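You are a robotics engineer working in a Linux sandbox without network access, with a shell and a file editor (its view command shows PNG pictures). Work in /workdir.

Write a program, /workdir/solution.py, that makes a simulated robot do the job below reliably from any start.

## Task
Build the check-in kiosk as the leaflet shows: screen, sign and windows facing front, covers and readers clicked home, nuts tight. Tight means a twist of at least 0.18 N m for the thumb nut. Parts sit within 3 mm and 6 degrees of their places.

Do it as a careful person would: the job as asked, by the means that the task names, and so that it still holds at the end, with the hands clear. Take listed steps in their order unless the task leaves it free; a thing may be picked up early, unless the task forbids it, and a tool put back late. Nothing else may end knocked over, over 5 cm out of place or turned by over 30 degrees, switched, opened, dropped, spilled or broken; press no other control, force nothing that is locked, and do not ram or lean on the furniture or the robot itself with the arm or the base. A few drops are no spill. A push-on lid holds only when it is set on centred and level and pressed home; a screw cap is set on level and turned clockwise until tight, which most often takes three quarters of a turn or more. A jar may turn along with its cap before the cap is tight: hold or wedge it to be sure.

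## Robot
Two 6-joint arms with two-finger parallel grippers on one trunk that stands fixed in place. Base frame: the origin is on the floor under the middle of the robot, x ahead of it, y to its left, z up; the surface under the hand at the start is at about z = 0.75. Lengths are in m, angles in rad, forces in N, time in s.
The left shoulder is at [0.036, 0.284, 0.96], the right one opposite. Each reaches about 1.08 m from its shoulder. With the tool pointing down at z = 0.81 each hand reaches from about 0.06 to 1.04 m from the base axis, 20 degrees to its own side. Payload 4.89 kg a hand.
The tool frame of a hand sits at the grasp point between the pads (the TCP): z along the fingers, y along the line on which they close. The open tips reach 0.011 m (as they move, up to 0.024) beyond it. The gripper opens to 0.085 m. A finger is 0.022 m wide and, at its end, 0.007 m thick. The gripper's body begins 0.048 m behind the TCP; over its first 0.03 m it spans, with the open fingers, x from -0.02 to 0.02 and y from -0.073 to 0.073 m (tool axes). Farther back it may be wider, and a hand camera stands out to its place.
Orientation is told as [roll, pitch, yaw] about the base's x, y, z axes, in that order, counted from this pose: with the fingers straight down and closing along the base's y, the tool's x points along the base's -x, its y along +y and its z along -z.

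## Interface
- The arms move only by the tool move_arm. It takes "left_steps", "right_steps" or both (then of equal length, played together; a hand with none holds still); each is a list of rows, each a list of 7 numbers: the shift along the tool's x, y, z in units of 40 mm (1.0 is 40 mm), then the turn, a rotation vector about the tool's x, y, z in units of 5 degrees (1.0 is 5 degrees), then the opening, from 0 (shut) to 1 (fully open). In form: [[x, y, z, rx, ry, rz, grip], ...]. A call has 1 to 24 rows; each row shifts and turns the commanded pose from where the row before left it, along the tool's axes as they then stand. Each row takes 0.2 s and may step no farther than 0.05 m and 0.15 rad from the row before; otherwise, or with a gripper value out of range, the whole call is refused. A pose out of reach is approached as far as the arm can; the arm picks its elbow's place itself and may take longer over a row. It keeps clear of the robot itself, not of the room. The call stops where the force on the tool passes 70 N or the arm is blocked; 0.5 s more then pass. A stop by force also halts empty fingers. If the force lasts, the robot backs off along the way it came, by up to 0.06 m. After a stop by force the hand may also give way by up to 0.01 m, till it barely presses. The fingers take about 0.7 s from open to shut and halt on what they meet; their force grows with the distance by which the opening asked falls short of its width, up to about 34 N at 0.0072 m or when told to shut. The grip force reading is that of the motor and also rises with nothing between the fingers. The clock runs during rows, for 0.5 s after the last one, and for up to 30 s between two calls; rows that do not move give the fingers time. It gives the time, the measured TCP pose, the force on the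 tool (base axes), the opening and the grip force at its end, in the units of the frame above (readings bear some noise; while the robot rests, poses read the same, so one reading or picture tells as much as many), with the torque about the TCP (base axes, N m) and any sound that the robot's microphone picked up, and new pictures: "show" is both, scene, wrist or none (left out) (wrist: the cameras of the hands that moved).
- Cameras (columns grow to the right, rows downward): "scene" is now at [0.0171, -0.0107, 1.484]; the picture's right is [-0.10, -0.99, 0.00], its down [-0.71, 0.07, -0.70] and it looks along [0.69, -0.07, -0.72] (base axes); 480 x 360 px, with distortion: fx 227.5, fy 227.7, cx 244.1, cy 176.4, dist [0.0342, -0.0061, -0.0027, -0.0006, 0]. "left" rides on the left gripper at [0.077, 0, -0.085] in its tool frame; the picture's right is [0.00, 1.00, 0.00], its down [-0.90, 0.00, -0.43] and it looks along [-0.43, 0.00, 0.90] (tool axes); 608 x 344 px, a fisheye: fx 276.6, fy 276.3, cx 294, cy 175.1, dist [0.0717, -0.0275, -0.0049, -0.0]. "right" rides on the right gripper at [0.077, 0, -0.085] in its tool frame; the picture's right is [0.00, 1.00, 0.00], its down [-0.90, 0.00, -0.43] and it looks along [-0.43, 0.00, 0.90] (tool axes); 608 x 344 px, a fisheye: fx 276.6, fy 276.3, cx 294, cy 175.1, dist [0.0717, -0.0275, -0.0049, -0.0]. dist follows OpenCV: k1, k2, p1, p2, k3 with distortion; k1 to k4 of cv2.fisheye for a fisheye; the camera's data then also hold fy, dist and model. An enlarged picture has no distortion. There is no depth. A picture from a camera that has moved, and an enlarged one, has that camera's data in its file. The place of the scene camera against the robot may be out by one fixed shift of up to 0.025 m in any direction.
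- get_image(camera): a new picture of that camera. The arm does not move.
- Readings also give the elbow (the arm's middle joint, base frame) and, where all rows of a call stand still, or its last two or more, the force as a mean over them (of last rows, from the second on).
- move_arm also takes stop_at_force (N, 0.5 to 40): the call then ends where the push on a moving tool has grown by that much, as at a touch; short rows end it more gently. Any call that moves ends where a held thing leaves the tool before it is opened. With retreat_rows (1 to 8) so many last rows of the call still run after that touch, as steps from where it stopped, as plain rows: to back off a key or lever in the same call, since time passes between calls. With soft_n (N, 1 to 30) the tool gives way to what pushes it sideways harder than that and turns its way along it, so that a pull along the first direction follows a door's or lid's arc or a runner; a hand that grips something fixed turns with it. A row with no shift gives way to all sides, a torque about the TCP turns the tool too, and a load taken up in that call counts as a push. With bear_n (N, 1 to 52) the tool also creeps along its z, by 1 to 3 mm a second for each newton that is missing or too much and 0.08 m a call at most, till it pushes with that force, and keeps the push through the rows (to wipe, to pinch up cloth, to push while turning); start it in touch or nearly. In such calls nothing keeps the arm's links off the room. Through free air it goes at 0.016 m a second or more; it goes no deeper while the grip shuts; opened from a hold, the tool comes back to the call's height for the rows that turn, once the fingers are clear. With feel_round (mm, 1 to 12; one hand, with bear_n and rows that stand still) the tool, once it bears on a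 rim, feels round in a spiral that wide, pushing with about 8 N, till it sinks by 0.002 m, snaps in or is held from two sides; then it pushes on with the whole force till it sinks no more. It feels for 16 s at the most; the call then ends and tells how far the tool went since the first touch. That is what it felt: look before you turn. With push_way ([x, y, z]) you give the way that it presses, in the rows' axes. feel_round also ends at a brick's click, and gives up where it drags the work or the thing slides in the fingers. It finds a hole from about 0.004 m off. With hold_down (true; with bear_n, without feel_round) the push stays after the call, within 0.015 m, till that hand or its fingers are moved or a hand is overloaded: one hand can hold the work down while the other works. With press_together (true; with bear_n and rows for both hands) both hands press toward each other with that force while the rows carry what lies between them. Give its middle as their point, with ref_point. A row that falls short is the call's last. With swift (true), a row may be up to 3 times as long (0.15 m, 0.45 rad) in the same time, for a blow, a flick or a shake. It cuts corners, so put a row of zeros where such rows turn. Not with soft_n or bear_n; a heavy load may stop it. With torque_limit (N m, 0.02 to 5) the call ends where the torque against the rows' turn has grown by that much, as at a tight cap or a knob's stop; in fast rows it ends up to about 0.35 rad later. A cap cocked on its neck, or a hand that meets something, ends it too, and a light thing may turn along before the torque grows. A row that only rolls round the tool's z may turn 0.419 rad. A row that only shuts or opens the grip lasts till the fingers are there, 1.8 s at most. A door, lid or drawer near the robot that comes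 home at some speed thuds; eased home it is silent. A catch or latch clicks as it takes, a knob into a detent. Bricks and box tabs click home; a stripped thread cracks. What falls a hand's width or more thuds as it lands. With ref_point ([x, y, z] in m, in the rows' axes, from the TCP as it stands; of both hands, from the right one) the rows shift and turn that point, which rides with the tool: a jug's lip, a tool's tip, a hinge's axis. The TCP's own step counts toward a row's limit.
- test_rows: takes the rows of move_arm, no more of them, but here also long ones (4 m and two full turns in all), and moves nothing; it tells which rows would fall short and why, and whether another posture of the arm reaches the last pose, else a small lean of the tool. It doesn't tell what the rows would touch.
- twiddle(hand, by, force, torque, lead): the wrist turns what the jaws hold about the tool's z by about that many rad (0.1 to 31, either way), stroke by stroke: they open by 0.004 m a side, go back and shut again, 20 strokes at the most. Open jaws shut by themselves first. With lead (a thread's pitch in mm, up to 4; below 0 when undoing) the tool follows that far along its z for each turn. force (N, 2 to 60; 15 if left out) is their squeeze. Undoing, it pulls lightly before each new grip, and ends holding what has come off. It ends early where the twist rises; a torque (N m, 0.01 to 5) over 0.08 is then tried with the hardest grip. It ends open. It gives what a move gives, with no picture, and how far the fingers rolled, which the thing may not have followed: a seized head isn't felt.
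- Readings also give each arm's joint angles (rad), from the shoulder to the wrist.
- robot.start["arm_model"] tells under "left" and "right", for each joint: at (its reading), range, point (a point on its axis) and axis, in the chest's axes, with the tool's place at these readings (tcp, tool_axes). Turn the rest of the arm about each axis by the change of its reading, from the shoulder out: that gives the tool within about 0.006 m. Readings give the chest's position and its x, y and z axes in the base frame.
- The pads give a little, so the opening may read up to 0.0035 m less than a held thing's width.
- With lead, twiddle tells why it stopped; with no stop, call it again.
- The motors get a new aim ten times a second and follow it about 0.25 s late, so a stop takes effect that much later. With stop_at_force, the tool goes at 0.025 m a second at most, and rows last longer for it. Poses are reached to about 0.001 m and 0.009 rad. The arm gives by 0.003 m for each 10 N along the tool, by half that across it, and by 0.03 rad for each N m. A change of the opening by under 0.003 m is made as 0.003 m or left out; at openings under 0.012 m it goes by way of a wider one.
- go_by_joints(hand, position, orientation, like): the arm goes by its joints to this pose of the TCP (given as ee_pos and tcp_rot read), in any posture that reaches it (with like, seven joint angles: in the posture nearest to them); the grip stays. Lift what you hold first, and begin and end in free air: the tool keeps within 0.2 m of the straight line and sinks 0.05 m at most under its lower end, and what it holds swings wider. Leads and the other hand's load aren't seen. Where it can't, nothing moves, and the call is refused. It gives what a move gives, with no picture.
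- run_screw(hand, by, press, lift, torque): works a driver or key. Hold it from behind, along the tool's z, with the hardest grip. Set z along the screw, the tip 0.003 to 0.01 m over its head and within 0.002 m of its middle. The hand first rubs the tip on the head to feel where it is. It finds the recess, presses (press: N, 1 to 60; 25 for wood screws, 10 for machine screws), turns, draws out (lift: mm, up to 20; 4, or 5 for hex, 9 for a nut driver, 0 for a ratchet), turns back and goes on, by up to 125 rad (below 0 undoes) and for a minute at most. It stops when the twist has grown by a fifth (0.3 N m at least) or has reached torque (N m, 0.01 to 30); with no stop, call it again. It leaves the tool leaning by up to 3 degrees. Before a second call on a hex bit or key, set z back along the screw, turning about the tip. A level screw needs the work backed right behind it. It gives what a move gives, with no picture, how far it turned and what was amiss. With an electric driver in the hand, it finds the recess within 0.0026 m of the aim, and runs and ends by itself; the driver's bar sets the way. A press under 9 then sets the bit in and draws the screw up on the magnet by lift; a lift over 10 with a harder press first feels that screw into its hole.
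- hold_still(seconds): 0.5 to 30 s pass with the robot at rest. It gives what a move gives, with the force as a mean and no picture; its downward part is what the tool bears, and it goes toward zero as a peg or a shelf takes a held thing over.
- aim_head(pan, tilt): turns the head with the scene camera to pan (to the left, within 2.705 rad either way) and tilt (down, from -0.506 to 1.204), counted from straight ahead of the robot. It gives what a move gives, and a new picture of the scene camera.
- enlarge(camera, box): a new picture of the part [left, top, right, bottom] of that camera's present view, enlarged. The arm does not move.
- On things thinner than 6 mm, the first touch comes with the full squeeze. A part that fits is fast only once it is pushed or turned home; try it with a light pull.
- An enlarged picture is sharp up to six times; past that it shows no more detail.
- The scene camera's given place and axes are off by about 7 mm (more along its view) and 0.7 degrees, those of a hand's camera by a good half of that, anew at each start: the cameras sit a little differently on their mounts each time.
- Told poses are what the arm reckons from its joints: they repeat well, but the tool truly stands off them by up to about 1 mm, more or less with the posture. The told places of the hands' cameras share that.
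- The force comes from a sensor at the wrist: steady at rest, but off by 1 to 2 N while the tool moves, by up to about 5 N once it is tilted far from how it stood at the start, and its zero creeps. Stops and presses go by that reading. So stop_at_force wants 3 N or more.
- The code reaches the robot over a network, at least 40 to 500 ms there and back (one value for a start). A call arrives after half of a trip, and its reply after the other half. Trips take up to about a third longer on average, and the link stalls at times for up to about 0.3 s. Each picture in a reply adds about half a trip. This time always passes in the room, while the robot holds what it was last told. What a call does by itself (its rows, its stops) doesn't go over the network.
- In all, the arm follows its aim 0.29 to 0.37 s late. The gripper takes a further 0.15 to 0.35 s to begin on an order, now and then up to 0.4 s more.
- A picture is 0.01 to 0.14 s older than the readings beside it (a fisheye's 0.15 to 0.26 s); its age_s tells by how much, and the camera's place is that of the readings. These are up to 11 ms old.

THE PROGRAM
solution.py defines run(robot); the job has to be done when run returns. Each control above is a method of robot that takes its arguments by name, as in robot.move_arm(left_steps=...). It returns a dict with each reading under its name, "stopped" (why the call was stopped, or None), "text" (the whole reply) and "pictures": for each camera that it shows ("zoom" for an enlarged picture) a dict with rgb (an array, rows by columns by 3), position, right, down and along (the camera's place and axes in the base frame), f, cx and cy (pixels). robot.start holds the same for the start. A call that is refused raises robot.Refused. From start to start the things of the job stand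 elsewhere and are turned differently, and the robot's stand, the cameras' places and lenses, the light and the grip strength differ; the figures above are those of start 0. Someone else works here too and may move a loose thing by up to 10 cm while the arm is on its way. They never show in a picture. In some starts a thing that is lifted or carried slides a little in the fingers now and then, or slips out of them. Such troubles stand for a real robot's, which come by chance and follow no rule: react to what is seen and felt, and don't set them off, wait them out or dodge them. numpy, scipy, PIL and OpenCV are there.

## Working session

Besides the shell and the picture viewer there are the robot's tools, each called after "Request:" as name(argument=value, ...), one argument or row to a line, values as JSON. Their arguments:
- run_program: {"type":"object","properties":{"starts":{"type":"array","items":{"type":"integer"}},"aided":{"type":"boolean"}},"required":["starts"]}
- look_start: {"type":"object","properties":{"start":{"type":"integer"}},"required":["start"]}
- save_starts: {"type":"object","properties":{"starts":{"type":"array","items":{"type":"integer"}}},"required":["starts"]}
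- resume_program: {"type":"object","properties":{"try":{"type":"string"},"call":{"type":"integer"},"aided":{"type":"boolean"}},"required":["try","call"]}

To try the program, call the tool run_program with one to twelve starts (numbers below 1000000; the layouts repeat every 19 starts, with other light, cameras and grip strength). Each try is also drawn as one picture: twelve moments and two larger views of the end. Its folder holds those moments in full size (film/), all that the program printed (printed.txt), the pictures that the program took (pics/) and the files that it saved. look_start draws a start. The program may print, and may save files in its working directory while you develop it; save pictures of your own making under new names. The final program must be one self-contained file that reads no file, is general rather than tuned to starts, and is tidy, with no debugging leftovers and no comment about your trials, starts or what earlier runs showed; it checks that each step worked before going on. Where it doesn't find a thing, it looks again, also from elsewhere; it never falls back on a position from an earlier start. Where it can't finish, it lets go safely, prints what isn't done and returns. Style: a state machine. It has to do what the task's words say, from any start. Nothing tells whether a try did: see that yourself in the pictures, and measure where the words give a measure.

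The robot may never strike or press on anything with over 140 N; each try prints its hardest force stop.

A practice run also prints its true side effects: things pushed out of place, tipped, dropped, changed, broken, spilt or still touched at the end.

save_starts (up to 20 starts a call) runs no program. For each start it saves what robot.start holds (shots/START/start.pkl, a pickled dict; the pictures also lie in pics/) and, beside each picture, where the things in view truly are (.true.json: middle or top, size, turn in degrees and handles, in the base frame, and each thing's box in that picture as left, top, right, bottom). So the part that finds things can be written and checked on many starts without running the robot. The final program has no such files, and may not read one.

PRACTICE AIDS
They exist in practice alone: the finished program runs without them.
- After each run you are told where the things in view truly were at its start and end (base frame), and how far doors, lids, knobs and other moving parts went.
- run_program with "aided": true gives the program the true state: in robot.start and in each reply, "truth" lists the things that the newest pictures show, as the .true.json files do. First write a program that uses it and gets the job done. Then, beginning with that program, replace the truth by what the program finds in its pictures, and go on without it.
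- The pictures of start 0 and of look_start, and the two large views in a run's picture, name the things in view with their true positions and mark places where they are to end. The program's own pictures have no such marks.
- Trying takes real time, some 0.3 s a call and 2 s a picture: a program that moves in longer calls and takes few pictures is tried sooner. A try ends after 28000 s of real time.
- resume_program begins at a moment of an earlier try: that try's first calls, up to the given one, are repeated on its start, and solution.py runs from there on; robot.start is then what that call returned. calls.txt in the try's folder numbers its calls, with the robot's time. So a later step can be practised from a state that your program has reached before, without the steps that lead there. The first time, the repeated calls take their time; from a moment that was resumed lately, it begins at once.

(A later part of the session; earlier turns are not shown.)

```bash
cd /workdir; awk '/==== post/{f=1} f' runs/037_start37/log.txt | grep -v '^    #' | cut -c1-150 | head -60; echo; awk '/==== orange/{f=1} f' runs/037_start50/log.txt | grep -v '^    #' | cut -c1-150 | head -24; echo; awk '/==== rail/{f=1} f' runs/037_start21/log.txt | cut -c1-150 | head -28
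```

```text
301 NEXT ==== post t=617 real=593 cpu=151
301 LOOK [ 0.7  0.2 -0.4] [ 0.2 -0.2 -3.4]
306 PLAN left cost 0.2 w 21 tilt 0 0 final True
306 APPROACH [-0.  -0.1  0.1] [ 0.   0.  -0.2]
309 GRASP 
312 LIFT 
    DROPPED at [0.616 0.166 0.94 ]
313 CARRY 
    319 MOVED header sign [0.619, 0.262, 0.782] from [0.615, 0.262, 0.782]
316 LOOK 
323 SEARCH found [0.585 0.217 0.771] up [-1.    -0.001 -0.005]
337 LOOK [-0.  -0.4 -0.6] [0.3 0.  0.1]
341 PLAN 
341 PUSH 
341 SEARCH found [0.584 0.217 0.772] up [-1.     0.003 -0.004]
374 LOOK [ 1.3  0.1 -2.6] [ 0.2 -0.2  0.1]
379 PLAN 
379 PUSH 
379 SEARCH found [0.584 0.217 0.771] up [-1.    -0.003 -0.004]
444 LOOK [ 0.3  0.2 -0.2] [0.2 0.2 0.1]
449 PLAN 
449 PUSH 
449 SEARCH found [ 0.386 -0.526  0.832] up [-0.218  0.003 -0.976]
449 LOOK 
454 SEARCH found [0.584 0.217 0.771] up [-1.     0.007  0.002]
519 LOOK [ 0.7  0.3 -0.9] [-0.2 -0.4 -0.2]
523 PLAN 
523 PUSH 
523 SEARCH found [0.567 0.254 0.811] up [-0.999  0.042 -0.004]
523 LOOK 
529 SEARCH 
529 GIVE_UP 
529 FINISH 

652 NEXT ==== orange reader t=1967 real=1262 cpu=224
652 LOOK [-0.7 -0.5  1.6] [-61.4  70.   -1.4]
663 PLAN right cost 2.2 w 30 tilt 15 14 final False
663 APPROACH [ 0.1 -0.1 -0.1] [ 0.  0. -0.]
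667 GRASP 
670 LIFT 
    DROPPED at [ 0.838 -0.136  0.846]
671 CARRY 
674 LOOK 
680 SEARCH found [ 0.864 -0.054  0.763] up [-0.997  0.012 -0.072]
693 LOOK 
701 SEARCH found [ 0.863 -0.054  0.764] up [-0.996 -0.012 -0.086]
722 LOOK 
731 SEARCH found [ 0.869 -0.062  0.762] up [0.994 0.029 0.105]
796 LOOK 
804 SEARCH found [ 0.872 -0.062  0.766] up [-0.979  0.024 -0.202]
869 LOOK [ 7.4  5.2 -2.2] [67.7 61.5  7.1]
874 PLAN right cost 0.7 w 30 tilt 0 0 final False
874 APPROACH [ 0.1 -0.1 -0.1] [-0.   0.  -0.1]
877 GRASP 
880 LIFT 
881 CARRY 
    follow 0.45>0.82/99 [-2.8 -0.3  2.1] [-0.1  3.6  0.2] kiosk 0.00/0
883 LAY_DOWN 

418 NEXT ==== rail t=892 real=800 cpu=222
418 LOOK [ 0.5  0.1 -2. ] [ 0.2 -0.3 -0.1]
423 PLAN left cost 1.0 w 24 tilt 0 0 final True
423 APPROACH [ 0.1  0.  -0.3] [ 0. -0.  0.]
426 GRASP 
429 LIFT 
    #431 move  h=nan F=[-0.4 -0.5 -0.6] M=[ 0.05 -0.06  0.  ] w=0.0 4 (left hand): the held thing left the tool; the commanded p 
430 CARRY 
431 CARRY 
431 LOOK [ 0.7 -1.3 -0.7] [ 0.  -0.  -1.2]
436 PLAN left cost 1.1 w 24 tilt 0 0 final True
436 APPROACH [-0.3  0.1  0.8] [0.  0.  0.1]
439 GRASP 
442 LIFT 
    #444 move  h=nan F=[-0.1 -0.7 -0.9] M=[ 0.07  0.   -0.01] w=0.0 5 (left hand): the held thing left the tool; the commanded p 
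443 CARRY 
444 CARRY 
444 LOOK [ 0.5 -0.4  1.8] [ 0.  -0.  -0.1]
449 PLAN left cost 0.9 w 24 tilt 0 0 final True
449 APPROACH [ 0.1 -0.  -0.4] [0. 0. 0.]
452 GRASP 
455 LIFT 
456 CARRY 
    follow 0.32>0.83/227 0.20>0.70/332 [-0.8  1.1 -1.6] [-0.2  0.1  0.1] kiosk 0.72/334 0.66/559
    follow 0.82>0.82/226 0.69>0.71/315 [ 0.2  0.  -0.2] [-0.2  0.   0. ] kiosk 0.79/322 0.67/575
458 ALIGN  base [0.6 0.3 0.2] [0.  0.  0.1]
    #467 move  h=29.0 F=[-0.4 -0.7 -1. ] M=[ 0.07 -0.04  0.  ] w=23.9  
    #468 move  h=23.7 F=[-0.4 -1.  -0.8] M=[ 0.1  -0.07  0.  ] w=23.9  
```

```bash
cd /workdir; ls; wc -l src/*.py; cat dev.sh build.sh
```

```text
__pycache__
build.sh
dev
dev.sh
mont.py
pics
runs
shots
show.py
solution.py
src
start0
v
   258 src/a_geom.py
   229 src/b_models.py
   463 src/c_vision.py
   169 src/d_arm.py
   129 src/e_bench.py
   437 src/f_plan.py
   632 src/g_task.py
  2317 total
cd /workdir; cat src/*.py dev/dbg.py > solution.py; echo "$1" >> solution.py; python -m py_compile solution.py
cat /workdir/src/*.py > /workdir/solution.py
```

```bash
cd /workdir; cat src/g_task.py
```

```text
# ---------------------------------------------------------------- the state machine

SURVEY_HEIGHT = 1.07
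SURVEY_COLUMNS = {"right": (-0.64, -0.47, -0.3, -0.13), "left": (0.55, 0.38, 0.21, 0.04)}
SEARCH_RADII = (0.24, 0.36, 2.0, 2.0)
VISITS = 20
NUT_TORQUE = 0.28
HOPS = sorted((1.2 * np.array([0.87 * i, j + i % 2 / 2]) for i in range(-2, 3) for j in range(-2, 3 - i % 2)), key=norm)


class State(enum.Enum):
    SURVEY = enum.auto()
    CALIBRATE = enum.auto()
    NEXT = enum.auto()
    SEARCH = enum.auto()
    LOOK = enum.auto()
    PLAN = enum.auto()
    PUSH = enum.auto()
    DRAG = enum.auto()
    APPROACH = enum.auto()
    GRASP = enum.auto()
    LIFT = enum.auto()
    CARRY = enum.auto()
    LAY_DOWN = enum.auto()
    HAND_OVER = enum.auto()
    FIND_BASE = enum.auto()
    ALIGN = enum.auto()
    ENTER = enum.auto()
    THREAD = enum.auto()
    PRESS = enum.auto()
    BACK_OUT = enum.auto()
    TIGHTEN = enum.auto()
    RELEASE = enum.auto()
    CHECK = enum.auto()
    FINISH = enum.auto()
    GIVE_UP = enum.auto()
    DONE = enum.auto()


class Job:
    """Each state is the method of the same name: it does its work and gives the next state."""

    def __init__(self, robot):
        right, left = self.arms = Arm(robot, "right"), Arm(robot, "left")
        right.other, left.other = left, right
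        self.robot, self.bench = robot, Bench()
        self.first_views, self.views, self.leads = [], [], []
        self.place = self.thing = self.move = self.arm = self.held = self.lost_at = self.free = self.haul = None
        self.final = self.home = False
        self.sweeps = self.misfits = 0
        self.visits = collections.Counter()

    def step(self, state):
        self.visits[state] += 1
        if self.visits[state] > (3 if state is State.SURVEY else VISITS):
            return State.GIVE_UP
        if self.held is not None and not self.holding():
            return self.slipped()
        try:
            return getattr(self, state.name.lower())()
        except self.robot.Refused as reason:
            print("Refused:", reason)
            return State.DONE if State.GIVE_UP in self.visits else State.GIVE_UP

    def slipped(self):
        """A part that left the pads right over one end of its move is looked for there first."""
        thing = self.thing
        thing.pose, thing.felt, self.held = self.arm.tool @ self.held, False, None
        for stop in (self.move.start, self.move.end):
            if stop.rise and norm((thing.middle - apply(stop.pose, thing.kind.shape.mid))[:2]) < 0.02:
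                thing.pose = stop.pose
                return State.LOOK
        return State.SEARCH

    def again(self, state):
        """Tries a state anew with the part in hand; the third time, the part is set aside instead."""
        self.misfits += 1
        return state if self.misfits % 3 or not self.holding() else self.set_aside()

    def set_aside(self):
        self.move, self.final = plan_aside(self.bench, self.thing, self.move), False
        return State.CARRY

    # ---- moving and looking

    def holding(self):
        return self.arm.width > self.move.width - min(5 * MM, self.move.width / 2)

    def load(self, arm):
        """The solids of what this hand holds, in its tool's frame."""
        return self.thing.kind.shape.solids.at(self.held) if arm is self.arm and self.held is not None else Boxes()

    def obstacles(self, arm):
        """What this hand has to keep clear of."""
        if self.held is None:
            return self.bench.obstacles()
        return self.bench.obstacles(self.thing) + self.load(arm.other).at(arm.other.tool)

    def travel(self, arm, goal):
        """Takes the hand, with what it holds, to the goal by a free way."""
        load = self.load(arm)
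        corners = plan_path(arm, goal, self.obstacles(arm), load)
        return corners is not None and not arm.go(*corners, step=0.03 if len(load) else 0.045)["stopped"]

    def parked(self, arm):
        return gap(arm.tool, arm.parked)[0] < 0.01

    def park(self, arm):
        return self.parked(arm) or self.travel(arm, arm.parked)

    def take_up(self, arm, target, sides, obstacles):
        """Takes the camera to the first of these sides of the target that it can get to."""
        for T in itertools.islice(viewpoints(arm, target, sides, obstacles), 8):
            if self.travel(arm, T):
                arm.open(FULL_OPEN)
                return True
        return False

    def watch(self, arm, target, radius, side):
        """A view of the target from about that side, in a list that is empty where there is no way to it."""
        obstacles = self.obstacles(arm)
        arrived = self.take_up(arm, target, open_sides(arm, target, radius, side, obstacles), obstacles)
        return [arm.look(target, radius)] if arrived else []

    def sweep(self, arms, middle=Z, radius=np.inf):
        """Views of the table from above, all over or round one spot; every other sweep looks from in between."""
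        views, between = [], self.sweeps % 2
        for arm in arms:
            spots = [(x - 0.08 * between, y + 0.04 * between) for i, y in enumerate(SURVEY_COLUMNS[arm.side])
                     for x in (0.52, 0.65, 0.78, 0.9)[::(-1) ** i]]
            for spot in spots:
                if norm(spot - middle[:2] - (0.04, 0)) < radius:
                    T = pose((*spot, SURVEY_HEIGHT), FINGERS_DOWN)
                    while not arm.reaches(T):
                        T = shifted(T, 0.01 * unit((arm.shoulder - T[:3, 3]) * (1, 1, 0)))
                    if self.park(arm.other) and self.travel(arm, T):
                        arm.open(FULL_OPEN)
                        views.append(arm.look(apply(arm.tool, (0.03, 0, 0.3)), 0.23))
        return views

    # ---- finding things

    def survey(self):
        for arm in self.arms:
            arm.go(shifted(arm.tool, Z * (SURVEY_HEIGHT + 0.03 - arm.tool[2, 3])))
        self.first_views = self.sweep(self.arms)
        return State.CALIBRATE

    def calibrate(self):
        bench, found = self.bench, []
        for arm in self.arms[::-1]:
            own = [view for view in self.first_views if view.camera is arm.camera]
            relief = Relief(own, (0.4, -0.35), (1.0, 0.3))
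            base = relief.search(BASE, [BASE.resting(np.eye(3))], 1)[0][1]
            self.park(arm.other)
            views = []
            for yaw, lean, distance in ((0, 0.25, 0.38), (0, 0.7, 0.36), (1.4, 0.65, 0.38), (1.6, 0.1, 0.31),
                                        (-1.6, 0.1, 0.36), (-1.4, 0.65, 0.36), (2.5 * arm.mirror[1], 0.3, 0.32)):
                nearer = unit((arm.shoulder - base[:3, 3]) * (1, 1, 0)) * 0.02
                poses = (arm.aim(base[:3, 3] + k * nearer, distance, yaw, lean, 0.25) for k in range(8))
                T = next(filter(arm.reaches, poses), None)
                if T is not None and not arm.go(T, rest=3)["stopped"]:
                    views.append(arm.look(base[:3, 3], 0.16))
            arm.go(shifted(arm.tool, Z * max(SURVEY_HEIGHT - arm.tool[2, 3], 0.01)))
            bench.base = calibrate(arm.camera, views, base)
            found.append(agreement(BASE.shape, bench.base, views)[0])
        if min(found) < 0.55:
            for arm in self.arms:
                arm.camera = Camera()
            bench.base = None
            return State.SURVEY
        bench.spot_leaflet(self.first_views)
        relief = Relief(self.first_views, *WORK_AREA)
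        bench.spot_parts(relief)
        bench.spot_boards(relief)
        bench.mark_ground()
        for view in self.first_views:
            view.shrink()
        return State.NEXT

    def next(self):
        self.visits.clear()
        self.place = next((place for place in LEAFLET_STEPS if place not in self.bench.fitted), None)
        if self.place is None:
            return State.FINISH
        self.move = self.lost_at = None
        self.home, self.sweeps, self.leads = False, 0, []
        goal = apply(self.bench.base, self.place.pose[:3, 3])
        things = [thing for thing in self.bench.loose if thing.kind is self.place.kind]
        return self.choose(min(things, key=lambda thing: norm(thing.middle - goal), default=None))

    def choose(self, thing):
        self.thing = thing
        if thing is None:
            return State.SEARCH
        self.arm = min(self.arms, key=lambda arm: norm(arm.shoulder - thing.middle))
        return State.LOOK

    def search(self):
        """Follows up the next lead; where none is left, sweeps the table more widely than before."""
        bench, kind = self.bench, self.place.kind
        if self.thing is not None:
            bench.loose.remove(self.thing)
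            self.lost_at, self.thing = self.lost_at if self.sweeps else self.thing.middle, None
        if not self.leads:
            if self.sweeps == len(SEARCH_RADII):
                return State.GIVE_UP
            middle, radius = (Z, 2.0) if self.lost_at is None else (self.lost_at, SEARCH_RADII[self.sweeps])
            views = self.sweep(sorted(self.arms, key=self.parked), middle, radius)
            self.sweeps += 1
            low, high = (np.clip(middle[:2] + way * radius, *WORK_AREA) for way in (-1, 1))
            before = self.first_views * (self.lost_at is not None and self.sweeps < len(SEARCH_RADII))
            self.leads = bench.spot(kind, kind.falls(), Relief(views, low, high, bench.obstacles()), 2,
                                    20 + 10 * self.sweeps, before)
        bench.loose += self.leads[:1]
        return self.choose(self.leads.pop(0) if self.leads else None)

    def pair_of_views(self, thing):
        toward = unit((self.arm.shoulder - thing.middle) * (1, 1, 0))
        return [view for turn in (-1.2, 1.2)
                for view in self.watch(self.arm, thing.middle, thing.radius, rot(Z * turn) @ toward + 1.4 * Z)]

    def look(self):
        arm, bench, thing, kind = self.arm, self.bench, self.thing, self.thing.kind
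        self.park(arm.other)
        others, views = bench.obstacles(thing), self.pair_of_views(thing)
        T = locate(kind, thing.pose, views, others)
        if GLIMPSED / 2 < likelihood(kind, T, views, others) < WELL_SEEN:
            views += self.watch(arm, thing.middle, thing.radius, Z)
            T = locate(kind, thing.pose, views, others)
        buried = kind.shape.solids.at(T).clearance(bench.obstacles(thing, racks=False)) < -6 * MM
        if likelihood(kind, T, views, others) < SEEN or (buried and self.sweeps):
            return State.SEARCH
        tried = [-Z]
        for guess in T @ np.array(kind.alike) if kind.face else ():
            normal = guess[:3, :3] @ kind.face[1]
            if max(np.dot(tried, normal)) < 0.7 and print_contrast(kind, guess, views, others) is None:
                if facing(kind, T, views, others)[1]:
                    break
                tried.append(normal)
                views += self.watch(arm, thing.middle, thing.radius, normal + 0.8 * Z)
        if thing.felt:
            T = min((T @ turn @ S for turn in kind.alike for S in kind.same), key=lambda T: gap(T, thing.pose)[1])
        thing.pose = settle(kind, T if thing.felt else facing(kind, T, views, others)[0], views, others)
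        self.views = views
        for other in bench.neighbours(thing) if self.sweeps else ():
            bench.refit(other, views)
        return self.accept() if self.home and self.in_place() else State.PLAN

    def locate_base(self, arm):
        bench, middle = self.bench, self.bench.base[:3, 3]
        toward = unit((arm.shoulder - middle) * (1, 1, 0))
        views = [view for turn in (-1, 0, 1) for view in self.watch(arm, middle, 0.3, rot(Z * turn) @ toward + 1.4 * Z)]
        T = hunt(bench.kiosk, around(bench.base, middle, (X, Y, Z), (112, 112, 30), (4, 4, 2)), views, 2)
        T = fit(bench.kiosk, T, views, (5, 4, 3, 2, 1.5, 1), weight=ON_TOP)
        bench.base = max((bench.base, T), key=lambda T: agreement(bench.kiosk, T, views)[0])

    def find_base(self):
        """Finds the base where it has been moved to, and sees whether the hold on the part still suits it."""
        self.locate_base(self.arm.other)
        self.move = Move(0, self.arm, self.move.n, self.move.start, seat(self.bench, self.thing, self.place))
        return self.set_aside() if self.move.put is None else self.again(State.CARRY)

    # ---- picking up and carrying

    def plan(self):
        bench, thing, arms = self.bench, self.thing, (self.arm, self.arm.other)
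        goal, self.haul = seat(bench, thing, self.place), None
        self.move, self.final = plan_move(bench, thing, goal, arms)
        if self.move is None and goal.easiest(arms) == np.inf:
            self.haul = plan_drag(bench, thing, self.place, arms)
            if self.haul is None:
                return State.GIVE_UP
            self.move, self.final = plan_move(bench, thing, seat(bench, thing, self.place, self.haul[0]), arms)
        if self.move is None:
            return State.PUSH
        if self.haul and (self.final or self.move.sequel):
            return State.DRAG
        if self.move.arm is not self.arm:
            self.arm = self.move.arm
            return State.LOOK
        return State.APPROACH

    def shove(self, shift, arm, first, force):
        """Pushes with the shut fingers from that pose on; gives how far the pushed thing went."""
        self.arm, way, moved = arm, unit(shift), 0
        arm.open(0)
        if self.park(arm.other) and self.travel(arm, shifted(first, RISE * Z)):
            if not arm.go(first, step=0.004, stop_at_force=4)["stopped"]:
                arm.go(shifted(first, shift + RUN_UP * way), step=0.003, stop_at_force=force)
                moved = max((arm.tool - first)[:3, 3] @ way - RUN_UP, 0)
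                arm.go(shifted(arm.tool, -way * (RUN_UP + min(moved, 0.006))), step=0.002, rest=0)
            arm.go(shifted(arm.tool, RISE * Z), step=0.008)
        return way * moved

    def push(self):
        """Makes room for a grip by shoving the part or a neighbour."""
        plan = plan_push(self.bench, self.thing, (self.arm, self.arm.other))
        if plan is None:
            return State.SEARCH
        mover, shift = plan[:2]
        moved = self.shove(*plan[1:], force=7)
        mover.pose, mover.felt, self.thing.fumbles = shifted(mover.pose, moved), False, []
        mover.jams += [unit(shift)] * bool(norm(moved) < 0.7 * norm(shift))
        if mover is not self.thing:
            self.bench.refit(mover, self.pair_of_views(mover))
        return State.LOOK

    def drag(self):
        """Slides the kiosk a little where no hand can hold the part at its place."""
        self.bench.base = shifted(self.bench.base, self.shove(*self.haul, force=40))
        self.locate_base(self.arm)
        return self.choose(self.thing)

    def above_pick(self):
        return shifted(self.move.pick, way_up(self.move.pick) * self.move.start.rise)

    def approach(self):
        arm, thing, move = self.arm, self.thing, self.move
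        shape, others = thing.kind.shape, self.bench.obstacles(thing)
< truncated lines 323-335 >
        arm.go(self.above_pick(), rest=0)
        if arm.go(move.pick, step=0.005, stop_at_force=6)["stopped"]:
            arm.go(shifted(arm.tool, way_up(arm.tool) * 2 * MM))
        if gap(arm.tool, move.pick)[0] < 5 * MM:
            arm.open(0)
        if not (arm.grip == 0 and -5 * MM < arm.width - move.width < 3 * MM):
            empty = arm.width < 2 * MM
            self.fumbled()
            return State.SEARCH if empty and (self.sweeps or len(thing.fumbles) > 1) else State.LOOK
        self.held, self.free, arm.heard = inv(arm.tool) @ thing.pose, arm.force, ""
        self.home, self.misfits, self.sweeps, self.leads = False, 0, 0, []
        if self.started():
            return State.TIGHTEN if thing.kind is NUT else State.PRESS
        return State.LIFT

    def fumbled(self):
        self.held = None
        self.thing.fumbles.append(self.move.pick)
        self.arm.open(self.move.width + self.move.start.opening)
        self.arm.go(self.above_pick(), step=0.01)

    def lift(self):
        """Lifts the part, and sets it back if it is caught, cocked, or by its width lies on another side."""
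        arm, thing, move, kind = self.arm, self.thing, self.move, self.thing.kind
        stuck = arm.go(self.above_pick(), step=0.008, stop_at_force=12)["stopped"]
        if not self.holding():
            return self.slipped()
        turns = np.array(kind.alike[:1] if kind.face else kind.alike)
        sizes = np.abs((self.held @ turns)[:, 1, :3]) @ kind.shape.size
        errors = np.abs(sizes - sizes[0] + move.width - arm.width)
        errors[0] -= 0.5 * MM
        thing.felt = np.ptp(sizes) > MM and errors.min() < 0.6 * MM
        thing.pose = thing.pose @ turns[errors.argmin()]
        if not stuck and errors.argmin() == 0 and arm.width < move.width + 1.2 * MM:
            thing.fumbles.clear()
            return State.CARRY
        arm.go(move.pick, step=0.004, stop_at_force=4)
        self.fumbled()
        return State.LOOK

    def started(self):
        """Whether the part stands in the mouth of its place already, the right way round."""
        off, turn = gap(self.arm.tool, self.target(self.height()))
        return self.final and self.height() < self.place.depth and off < 4 * MM and turn < 0.15

    def target(self, height):
        """The tool pose that holds the part so high above where the move ends."""
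        goal = self.bench.base @ self.place.pose if self.final else self.move.end.pose
        kind = self.thing.kind
        if kind.round:
            planned = self.move.put @ self.held
            upright = Z if planned[:3, 2] @ goal[:3, 2] > 0 else -Z
            axes = rot(swing(planned[:3, 2], goal[:3, :3] @ upright)) @ planned[:3, :3]
            T = pose(apply(goal, kind.shape.mid) - axes @ kind.shape.mid, axes) @ inv(self.held)
        else:
            T = min(goal @ kind.same @ inv(self.held), key=lambda T: gap(T, self.move.put)[1])
        return shifted(T, Z * height)

    def carry(self):
        if not (self.park(self.arm.other) and self.travel(self.arm, self.target(self.move.end.rise))):
            return self.again(State.CARRY)
        return State.ALIGN if self.final else State.HAND_OVER if self.move.sequel else State.LAY_DOWN

    def follow(self, views):
        """Updates how the part sits between the pads."""
        tool = self.arm.tool
        self.held = inv(tool) @ slide(self.thing.kind.shape, tool @ self.held, tool, views,
                                      self.bench.obstacles(self.thing))

    def lay_down(self):
        arm, shape = self.arm, self.thing.kind.shape
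        self.follow([arm.look(apply(arm.tool @ self.held, shape.mid), norm(shape.size) / 2 + 0.015)])
        arm.go(self.target(0.008), step=0.005, stop_at_force=4)
        if self.holding():
            arm.go(self.target(-0.006), step=0.0008, stop_at_force=3)
        if not self.holding():
            return State.LAY_DOWN
        self.let_go()
        return State.LOOK

    def hand_over(self):
        giver, taker, sequel, shape = self.arm, self.arm.other, self.move.sequel, self.thing.kind.shape
        grip, radius = inv(sequel.start.pose) @ sequel.pick, norm(shape.size) / 2 + 0.015
        if not self.travel(taker, backed_off(giver.tool @ self.held @ grip)):
            return self.again(State.HAND_OVER)
        taker.open(sequel.width + 0.016)
        views = [arm.look(apply(giver.tool @ self.held, shape.mid), radius) for arm in (giver, taker)]
        self.follow(views)
        T = fit(shape, giver.tool @ self.held, views[1:], (3, 2, 1.5, 1), weight=belief((2, 2, 2, 0.4, 0.4, 0.4)))
        taker.go(backed_off(T @ grip), rest=0)
        if self.holding() and not taker.go(T @ grip, step=0.005, stop_at_force=5)["stopped"]:
            taker.open(0)
            if abs(taker.width - sequel.width) < 2.5 * MM:
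                giver.open(self.move.width + 0.016)
                giver.go(backed_off(giver.tool), step=0.008)
                self.arm, self.move, self.held, self.final = taker, sequel, inv(grip), True
                return State.CARRY
            taker.open(sequel.width + 0.016)
        taker.go(backed_off(taker.tool), step=0.008)
        return self.again(State.HAND_OVER)

    def let_go(self):
        arm, move = self.arm, self.move
        self.thing.pose, self.held = arm.tool @ self.held, None
        arm.open(max(move.width + move.end.opening, 0.014))
        arm.go(shifted(arm.tool, way_up(arm.tool) * min(move.end.rise, 0.06)), step=0.008)

    # ---- fitting

    def height(self):
        """How far above its seat the part is."""
        return self.arm.tool[2, 3] - self.target(0)[2, 3]

    def down(self):
        return [float(v) for v in -self.arm.tool[2, :3]]

    def second_view(self, target, screens):
        """The other hand's view, set right by the kiosk in it, in a list that is empty where that hand is away."""
        bench, helper = self.bench, self.arm.other
        if self.parked(helper):
            return []
        view = helper.look(target, norm(self.thing.kind.shape.size) / 2 + 0.05)
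        poses = around(bench.base, target, view.pose[:3, :3].T, (6, 6, 0.5), (0.5, 0.5, 0.25))
        seen = fit(bench.kiosk, hunt(bench.kiosk, poses, [view], 0.4, screens), [view], (1.5, 1.5, 1, 1), screens,
                   belief((2, 2, 2, 0.3, 0.3, 0.3)))
        view.tool = bench.base @ inv(seen) @ view.tool
        return [view]

    def bring_helper(self):
        """Takes the other hand's camera to a new side from which it sees the held part well."""
        arm, helper, shape = self.arm, self.arm.other, self.thing.kind.shape
        tool = self.target(self.place.depth + 15 * MM)
        middle = apply(tool @ self.held, shape.mid)
        screens = self.bench.obstacles(self.thing).grown(5 * MM) + arm.body(tool)
        used = unit(apply(helper.tool, CAMERA[:3, 3]) - middle) * (not self.parked(helper))
        sides = [side for side in telling_sides(shape, tool @ self.held, tool, screens) if side @ used < 0.85]
        obstacles = self.obstacles(helper)
        for roll in range(0, 360, 20 if self.place.kind is NUT else 360):
            obstacles += arm.body(self.target(0) @ turned(Z, roll))
        self.take_up(helper, middle - 0.01 * Z, sides, obstacles)

    def align(self):
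        arm, bench, place, shape = self.arm, self.bench, self.place, self.thing.kind.shape
        self.bring_helper()
        wide = 25 * MM, 0.14, (3, 3, 1, 0.1, 0.1, 2)
        close = 12 * MM, norm(shape.size[:2]) / 2 + 0.03, (1, 1, 0.2, 0.05, 0.05, 0.2)
        for count, (above, radius, spread) in enumerate([wide] + [close] * 3):
            if arm.go(self.target(place.depth + above), step=0.01)["stopped"] or not self.holding():
                return State.BACK_OUT
            entry = apply(bench.base @ place.pose, (place.depth + above) * Z)
            view, load, before = arm.look(entry, radius), self.load(arm).at(arm.tool), self.held
            bench.base = fit(bench.kiosk, bench.base, [view], (3, 2, 1.5, 1, 1), load, belief(spread))
            if agreement(bench.kiosk, bench.base, [view], load)[0] < 0.3:
                return State.FIND_BASE
            self.follow([view] + self.second_view((entry + apply(arm.tool @ self.held, shape.mid)) / 2, load))
            if count and shape.travel(before, self.held) < 2.5 * MM:
                break
        arm.go(self.target(place.depth + 4 * MM), step=0.004, rest=3)
        self.free, arm.heard = arm.force, ""
        return State.THREAD if place.ends else State.ENTER

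    def enter(self):
        arm, place = self.arm, self.place
        arm.go(self.target(place.depth - 3.5 * MM), step=0.001, rest=3)
        if arm.force[2] - self.free[2] > 3 and self.holding():
            arm.play([arm.tool] * 2, bear_n=8, feel_round=3, push_way=self.down())
        if self.height() > place.depth - 2 * MM:
            return State.BACK_OUT
        return State.TIGHTEN if place.kind is NUT else State.PRESS

    def poised(self, x, y, z):
        """The tool pose that holds a long part off its entry by x, and by y and z at either end (mm)."""
        place = self.place
        entry = shifted(self.bench.base @ place.pose, place.depth * Z)
        axes = rot(swing(X, np.array([2 * place.ends[0], y[1] - y[0], z[1] - z[0]])))
        return entry @ pose(np.array([x, np.mean(y), np.mean(z)]) * MM, axes) @ inv(entry) @ self.target(place.depth)

    def dips(self, above, *below):
        """Whether the part sinks to these poses without meeting anything; if not, it is raised again."""
        arm = self.arm
        arm.go(above, step=0.003, rest=3)
        free = arm.force
        for T in below:
            if arm.go(T, step=0.001, rest=3)["stopped"] or arm.force[2] - free[2] > 1.8:
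                arm.go(above, step=0.002, rest=0)
                return False
        return True

    def thread(self):
        """Feels one end of a long part into its post, and then the other."""
        back, depths = self.place.ends[1], (3, -2.5, -5)
        for x, y in HOPS:
            if not self.holding() or self.dips(*(self.poised(x + back, (y, y), (z, z + 8)) for z in depths)):
                for dx, dy in HOPS:
                    poses = [self.poised(x + dx - back, (y, y + dy), (-5, z)) for z in depths]
                    if not self.holding() or self.dips(*poses):
                        self.arm.go(self.poised(x + dx / 2, (y, y + dy), (-7, -7)), step=0.001, rest=3)
                        return State.PRESS
                break
        return State.BACK_OUT

    def press(self):
        arm, place, snags = self.arm, self.place, 0
        while self.height() > 4 * MM and snags < 2 and self.holding():
            way = 0.2 * MM * (arm.force - self.free) * (1, 1, 0) - Z * min(self.height() - 2 * MM, 0.028)
            snags += bool(arm.go(shifted(arm.tool, way), step=0.004, rest=3, stop_at_force=8)["stopped"])
        for push in (place.push, place.push + 14):
            if not self.holding() or self.height() > 0.035:
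                break
            arm.play([arm.tool] * 8, bear_n=push, push_way=self.down())
            self.home = "snap" in arm.heard if place.clicks else self.height() < 2.5 * MM
            if self.home:
                return State.RELEASE
        return State.BACK_OUT

    def back_out(self):
        """Draws a part that does not go in up again, to try anew or to grip it anew."""
        arm, move = self.arm, self.move
        arm.go(shifted(arm.tool, Z * 3 * MM), step=0.002)
        free = shifted(arm.tool, Z * max(move.end.rise - self.height(), 0))
        if arm.go(free, step=0.005, stop_at_force=12)["stopped"] and self.holding():
            arm.play([arm.tool] * 8, bear_n=self.place.push, push_way=self.down())
            self.home = self.place.kind is not NUT
            return State.RELEASE
        return self.again(State.ALIGN)

    def tighten(self):
        arm, move = self.arm, self.move
        height = self.height()
        self.thing.pose, self.held = arm.tool @ self.held, inv(move.put) @ move.end.pose
        far, turn = gap(arm.tool, self.target(height))
        if far > 1.2 * MM or turn > 0.025:
            arm.open(move.width + 0.01)
            arm.go(self.target(height), step=0.002)
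            arm.open(0)
        for _ in range(5):
            reason = arm.call("twiddle", hand=arm.side, by=31, force=20, torque=NUT_TORQUE, lead=1)["stopped"]
            if reason:
                break
        self.home = "torque" in (reason or "")
        self.let_go()
        return State.CHECK

    def release(self):
        self.let_go()
        return State.CHECK

    def in_place(self):
        kind, goal = self.place.kind, self.bench.base @ self.place.pose
        T = self.thing.pose
        turn = (min(angle(T[:3, 2], (goal @ S)[:3, 2]) for S in kind.same) if kind.round
                else min(gap(T, goal @ S)[1] for S in kind.same))
        return norm(self.thing.middle - apply(goal, kind.shape.mid)) < 2.5 * MM and turn < np.radians(4.5)

    def check(self):
        arm, bench, place, thing = self.arm, self.bench, self.place, self.thing
        shape = place.kind.shape
        views = [arm.look(thing.middle, max(norm(shape.size) / 2 + 0.03, 0.07))]
        bench.base = fit(bench.kiosk, bench.base, views, (2, 1.5, 1, 1), thing.boxes,
                         belief((1, 1, 0.3, 0.05, 0.05, 0.3)))
        views += self.second_view(thing.middle, thing.boxes)
        self.park(arm.other)
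        goal, others = bench.base @ place.pose, bench.obstacles(thing)
        poses = around(goal, goal[:3, 3], (Z, goal[:3, 0], Y), (25, 12, 0), (1, 1, 1))
        guesses = (0.08, goal), (0, hunt(shape, poses, views, 0.5, others))
        fits = [(bonus, fit(shape, T, views, (2, 1.5, 1, 1), others, belief((1, 1, 3, 1, 1, 2))))
                for bonus, T in guesses]
        thing.pose = max(fits, key=lambda entry: entry[0] + agreement(shape, entry[1], views, others)[0])[1]
        seen = agreement(shape, thing.pose, views, others)[0] > SEEN
        return self.accept() if self.home and seen and self.in_place() else State.LOOK

    def accept(self):
        self.bench.loose.remove(self.thing)
        self.bench.add_fitted(self.place)
        return State.NEXT

    def finish(self):
        for arm in self.arms:
            self.park(arm)
        return State.DONE

    def give_up(self):
        """Sets down what is held, at a free spot if there is a way to one, and says what is left to do."""
        arm = self.arm
        print("Not done:", ", ".join(place.kind.name for place in LEAFLET_STEPS if place not in self.bench.fitted))
        if self.held is not None:
            self.set_aside()
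            self.carry()
            arm.go(shifted(arm.tool, Z * (TABLE - arm.tool[2, 3])), step=0.002, stop_at_force=3)
            self.let_go()
        return State.FINISH


def run(robot):
    job, state = Job(robot), State.SURVEY
    while state is not State.DONE:
        state = job.step(state)
```

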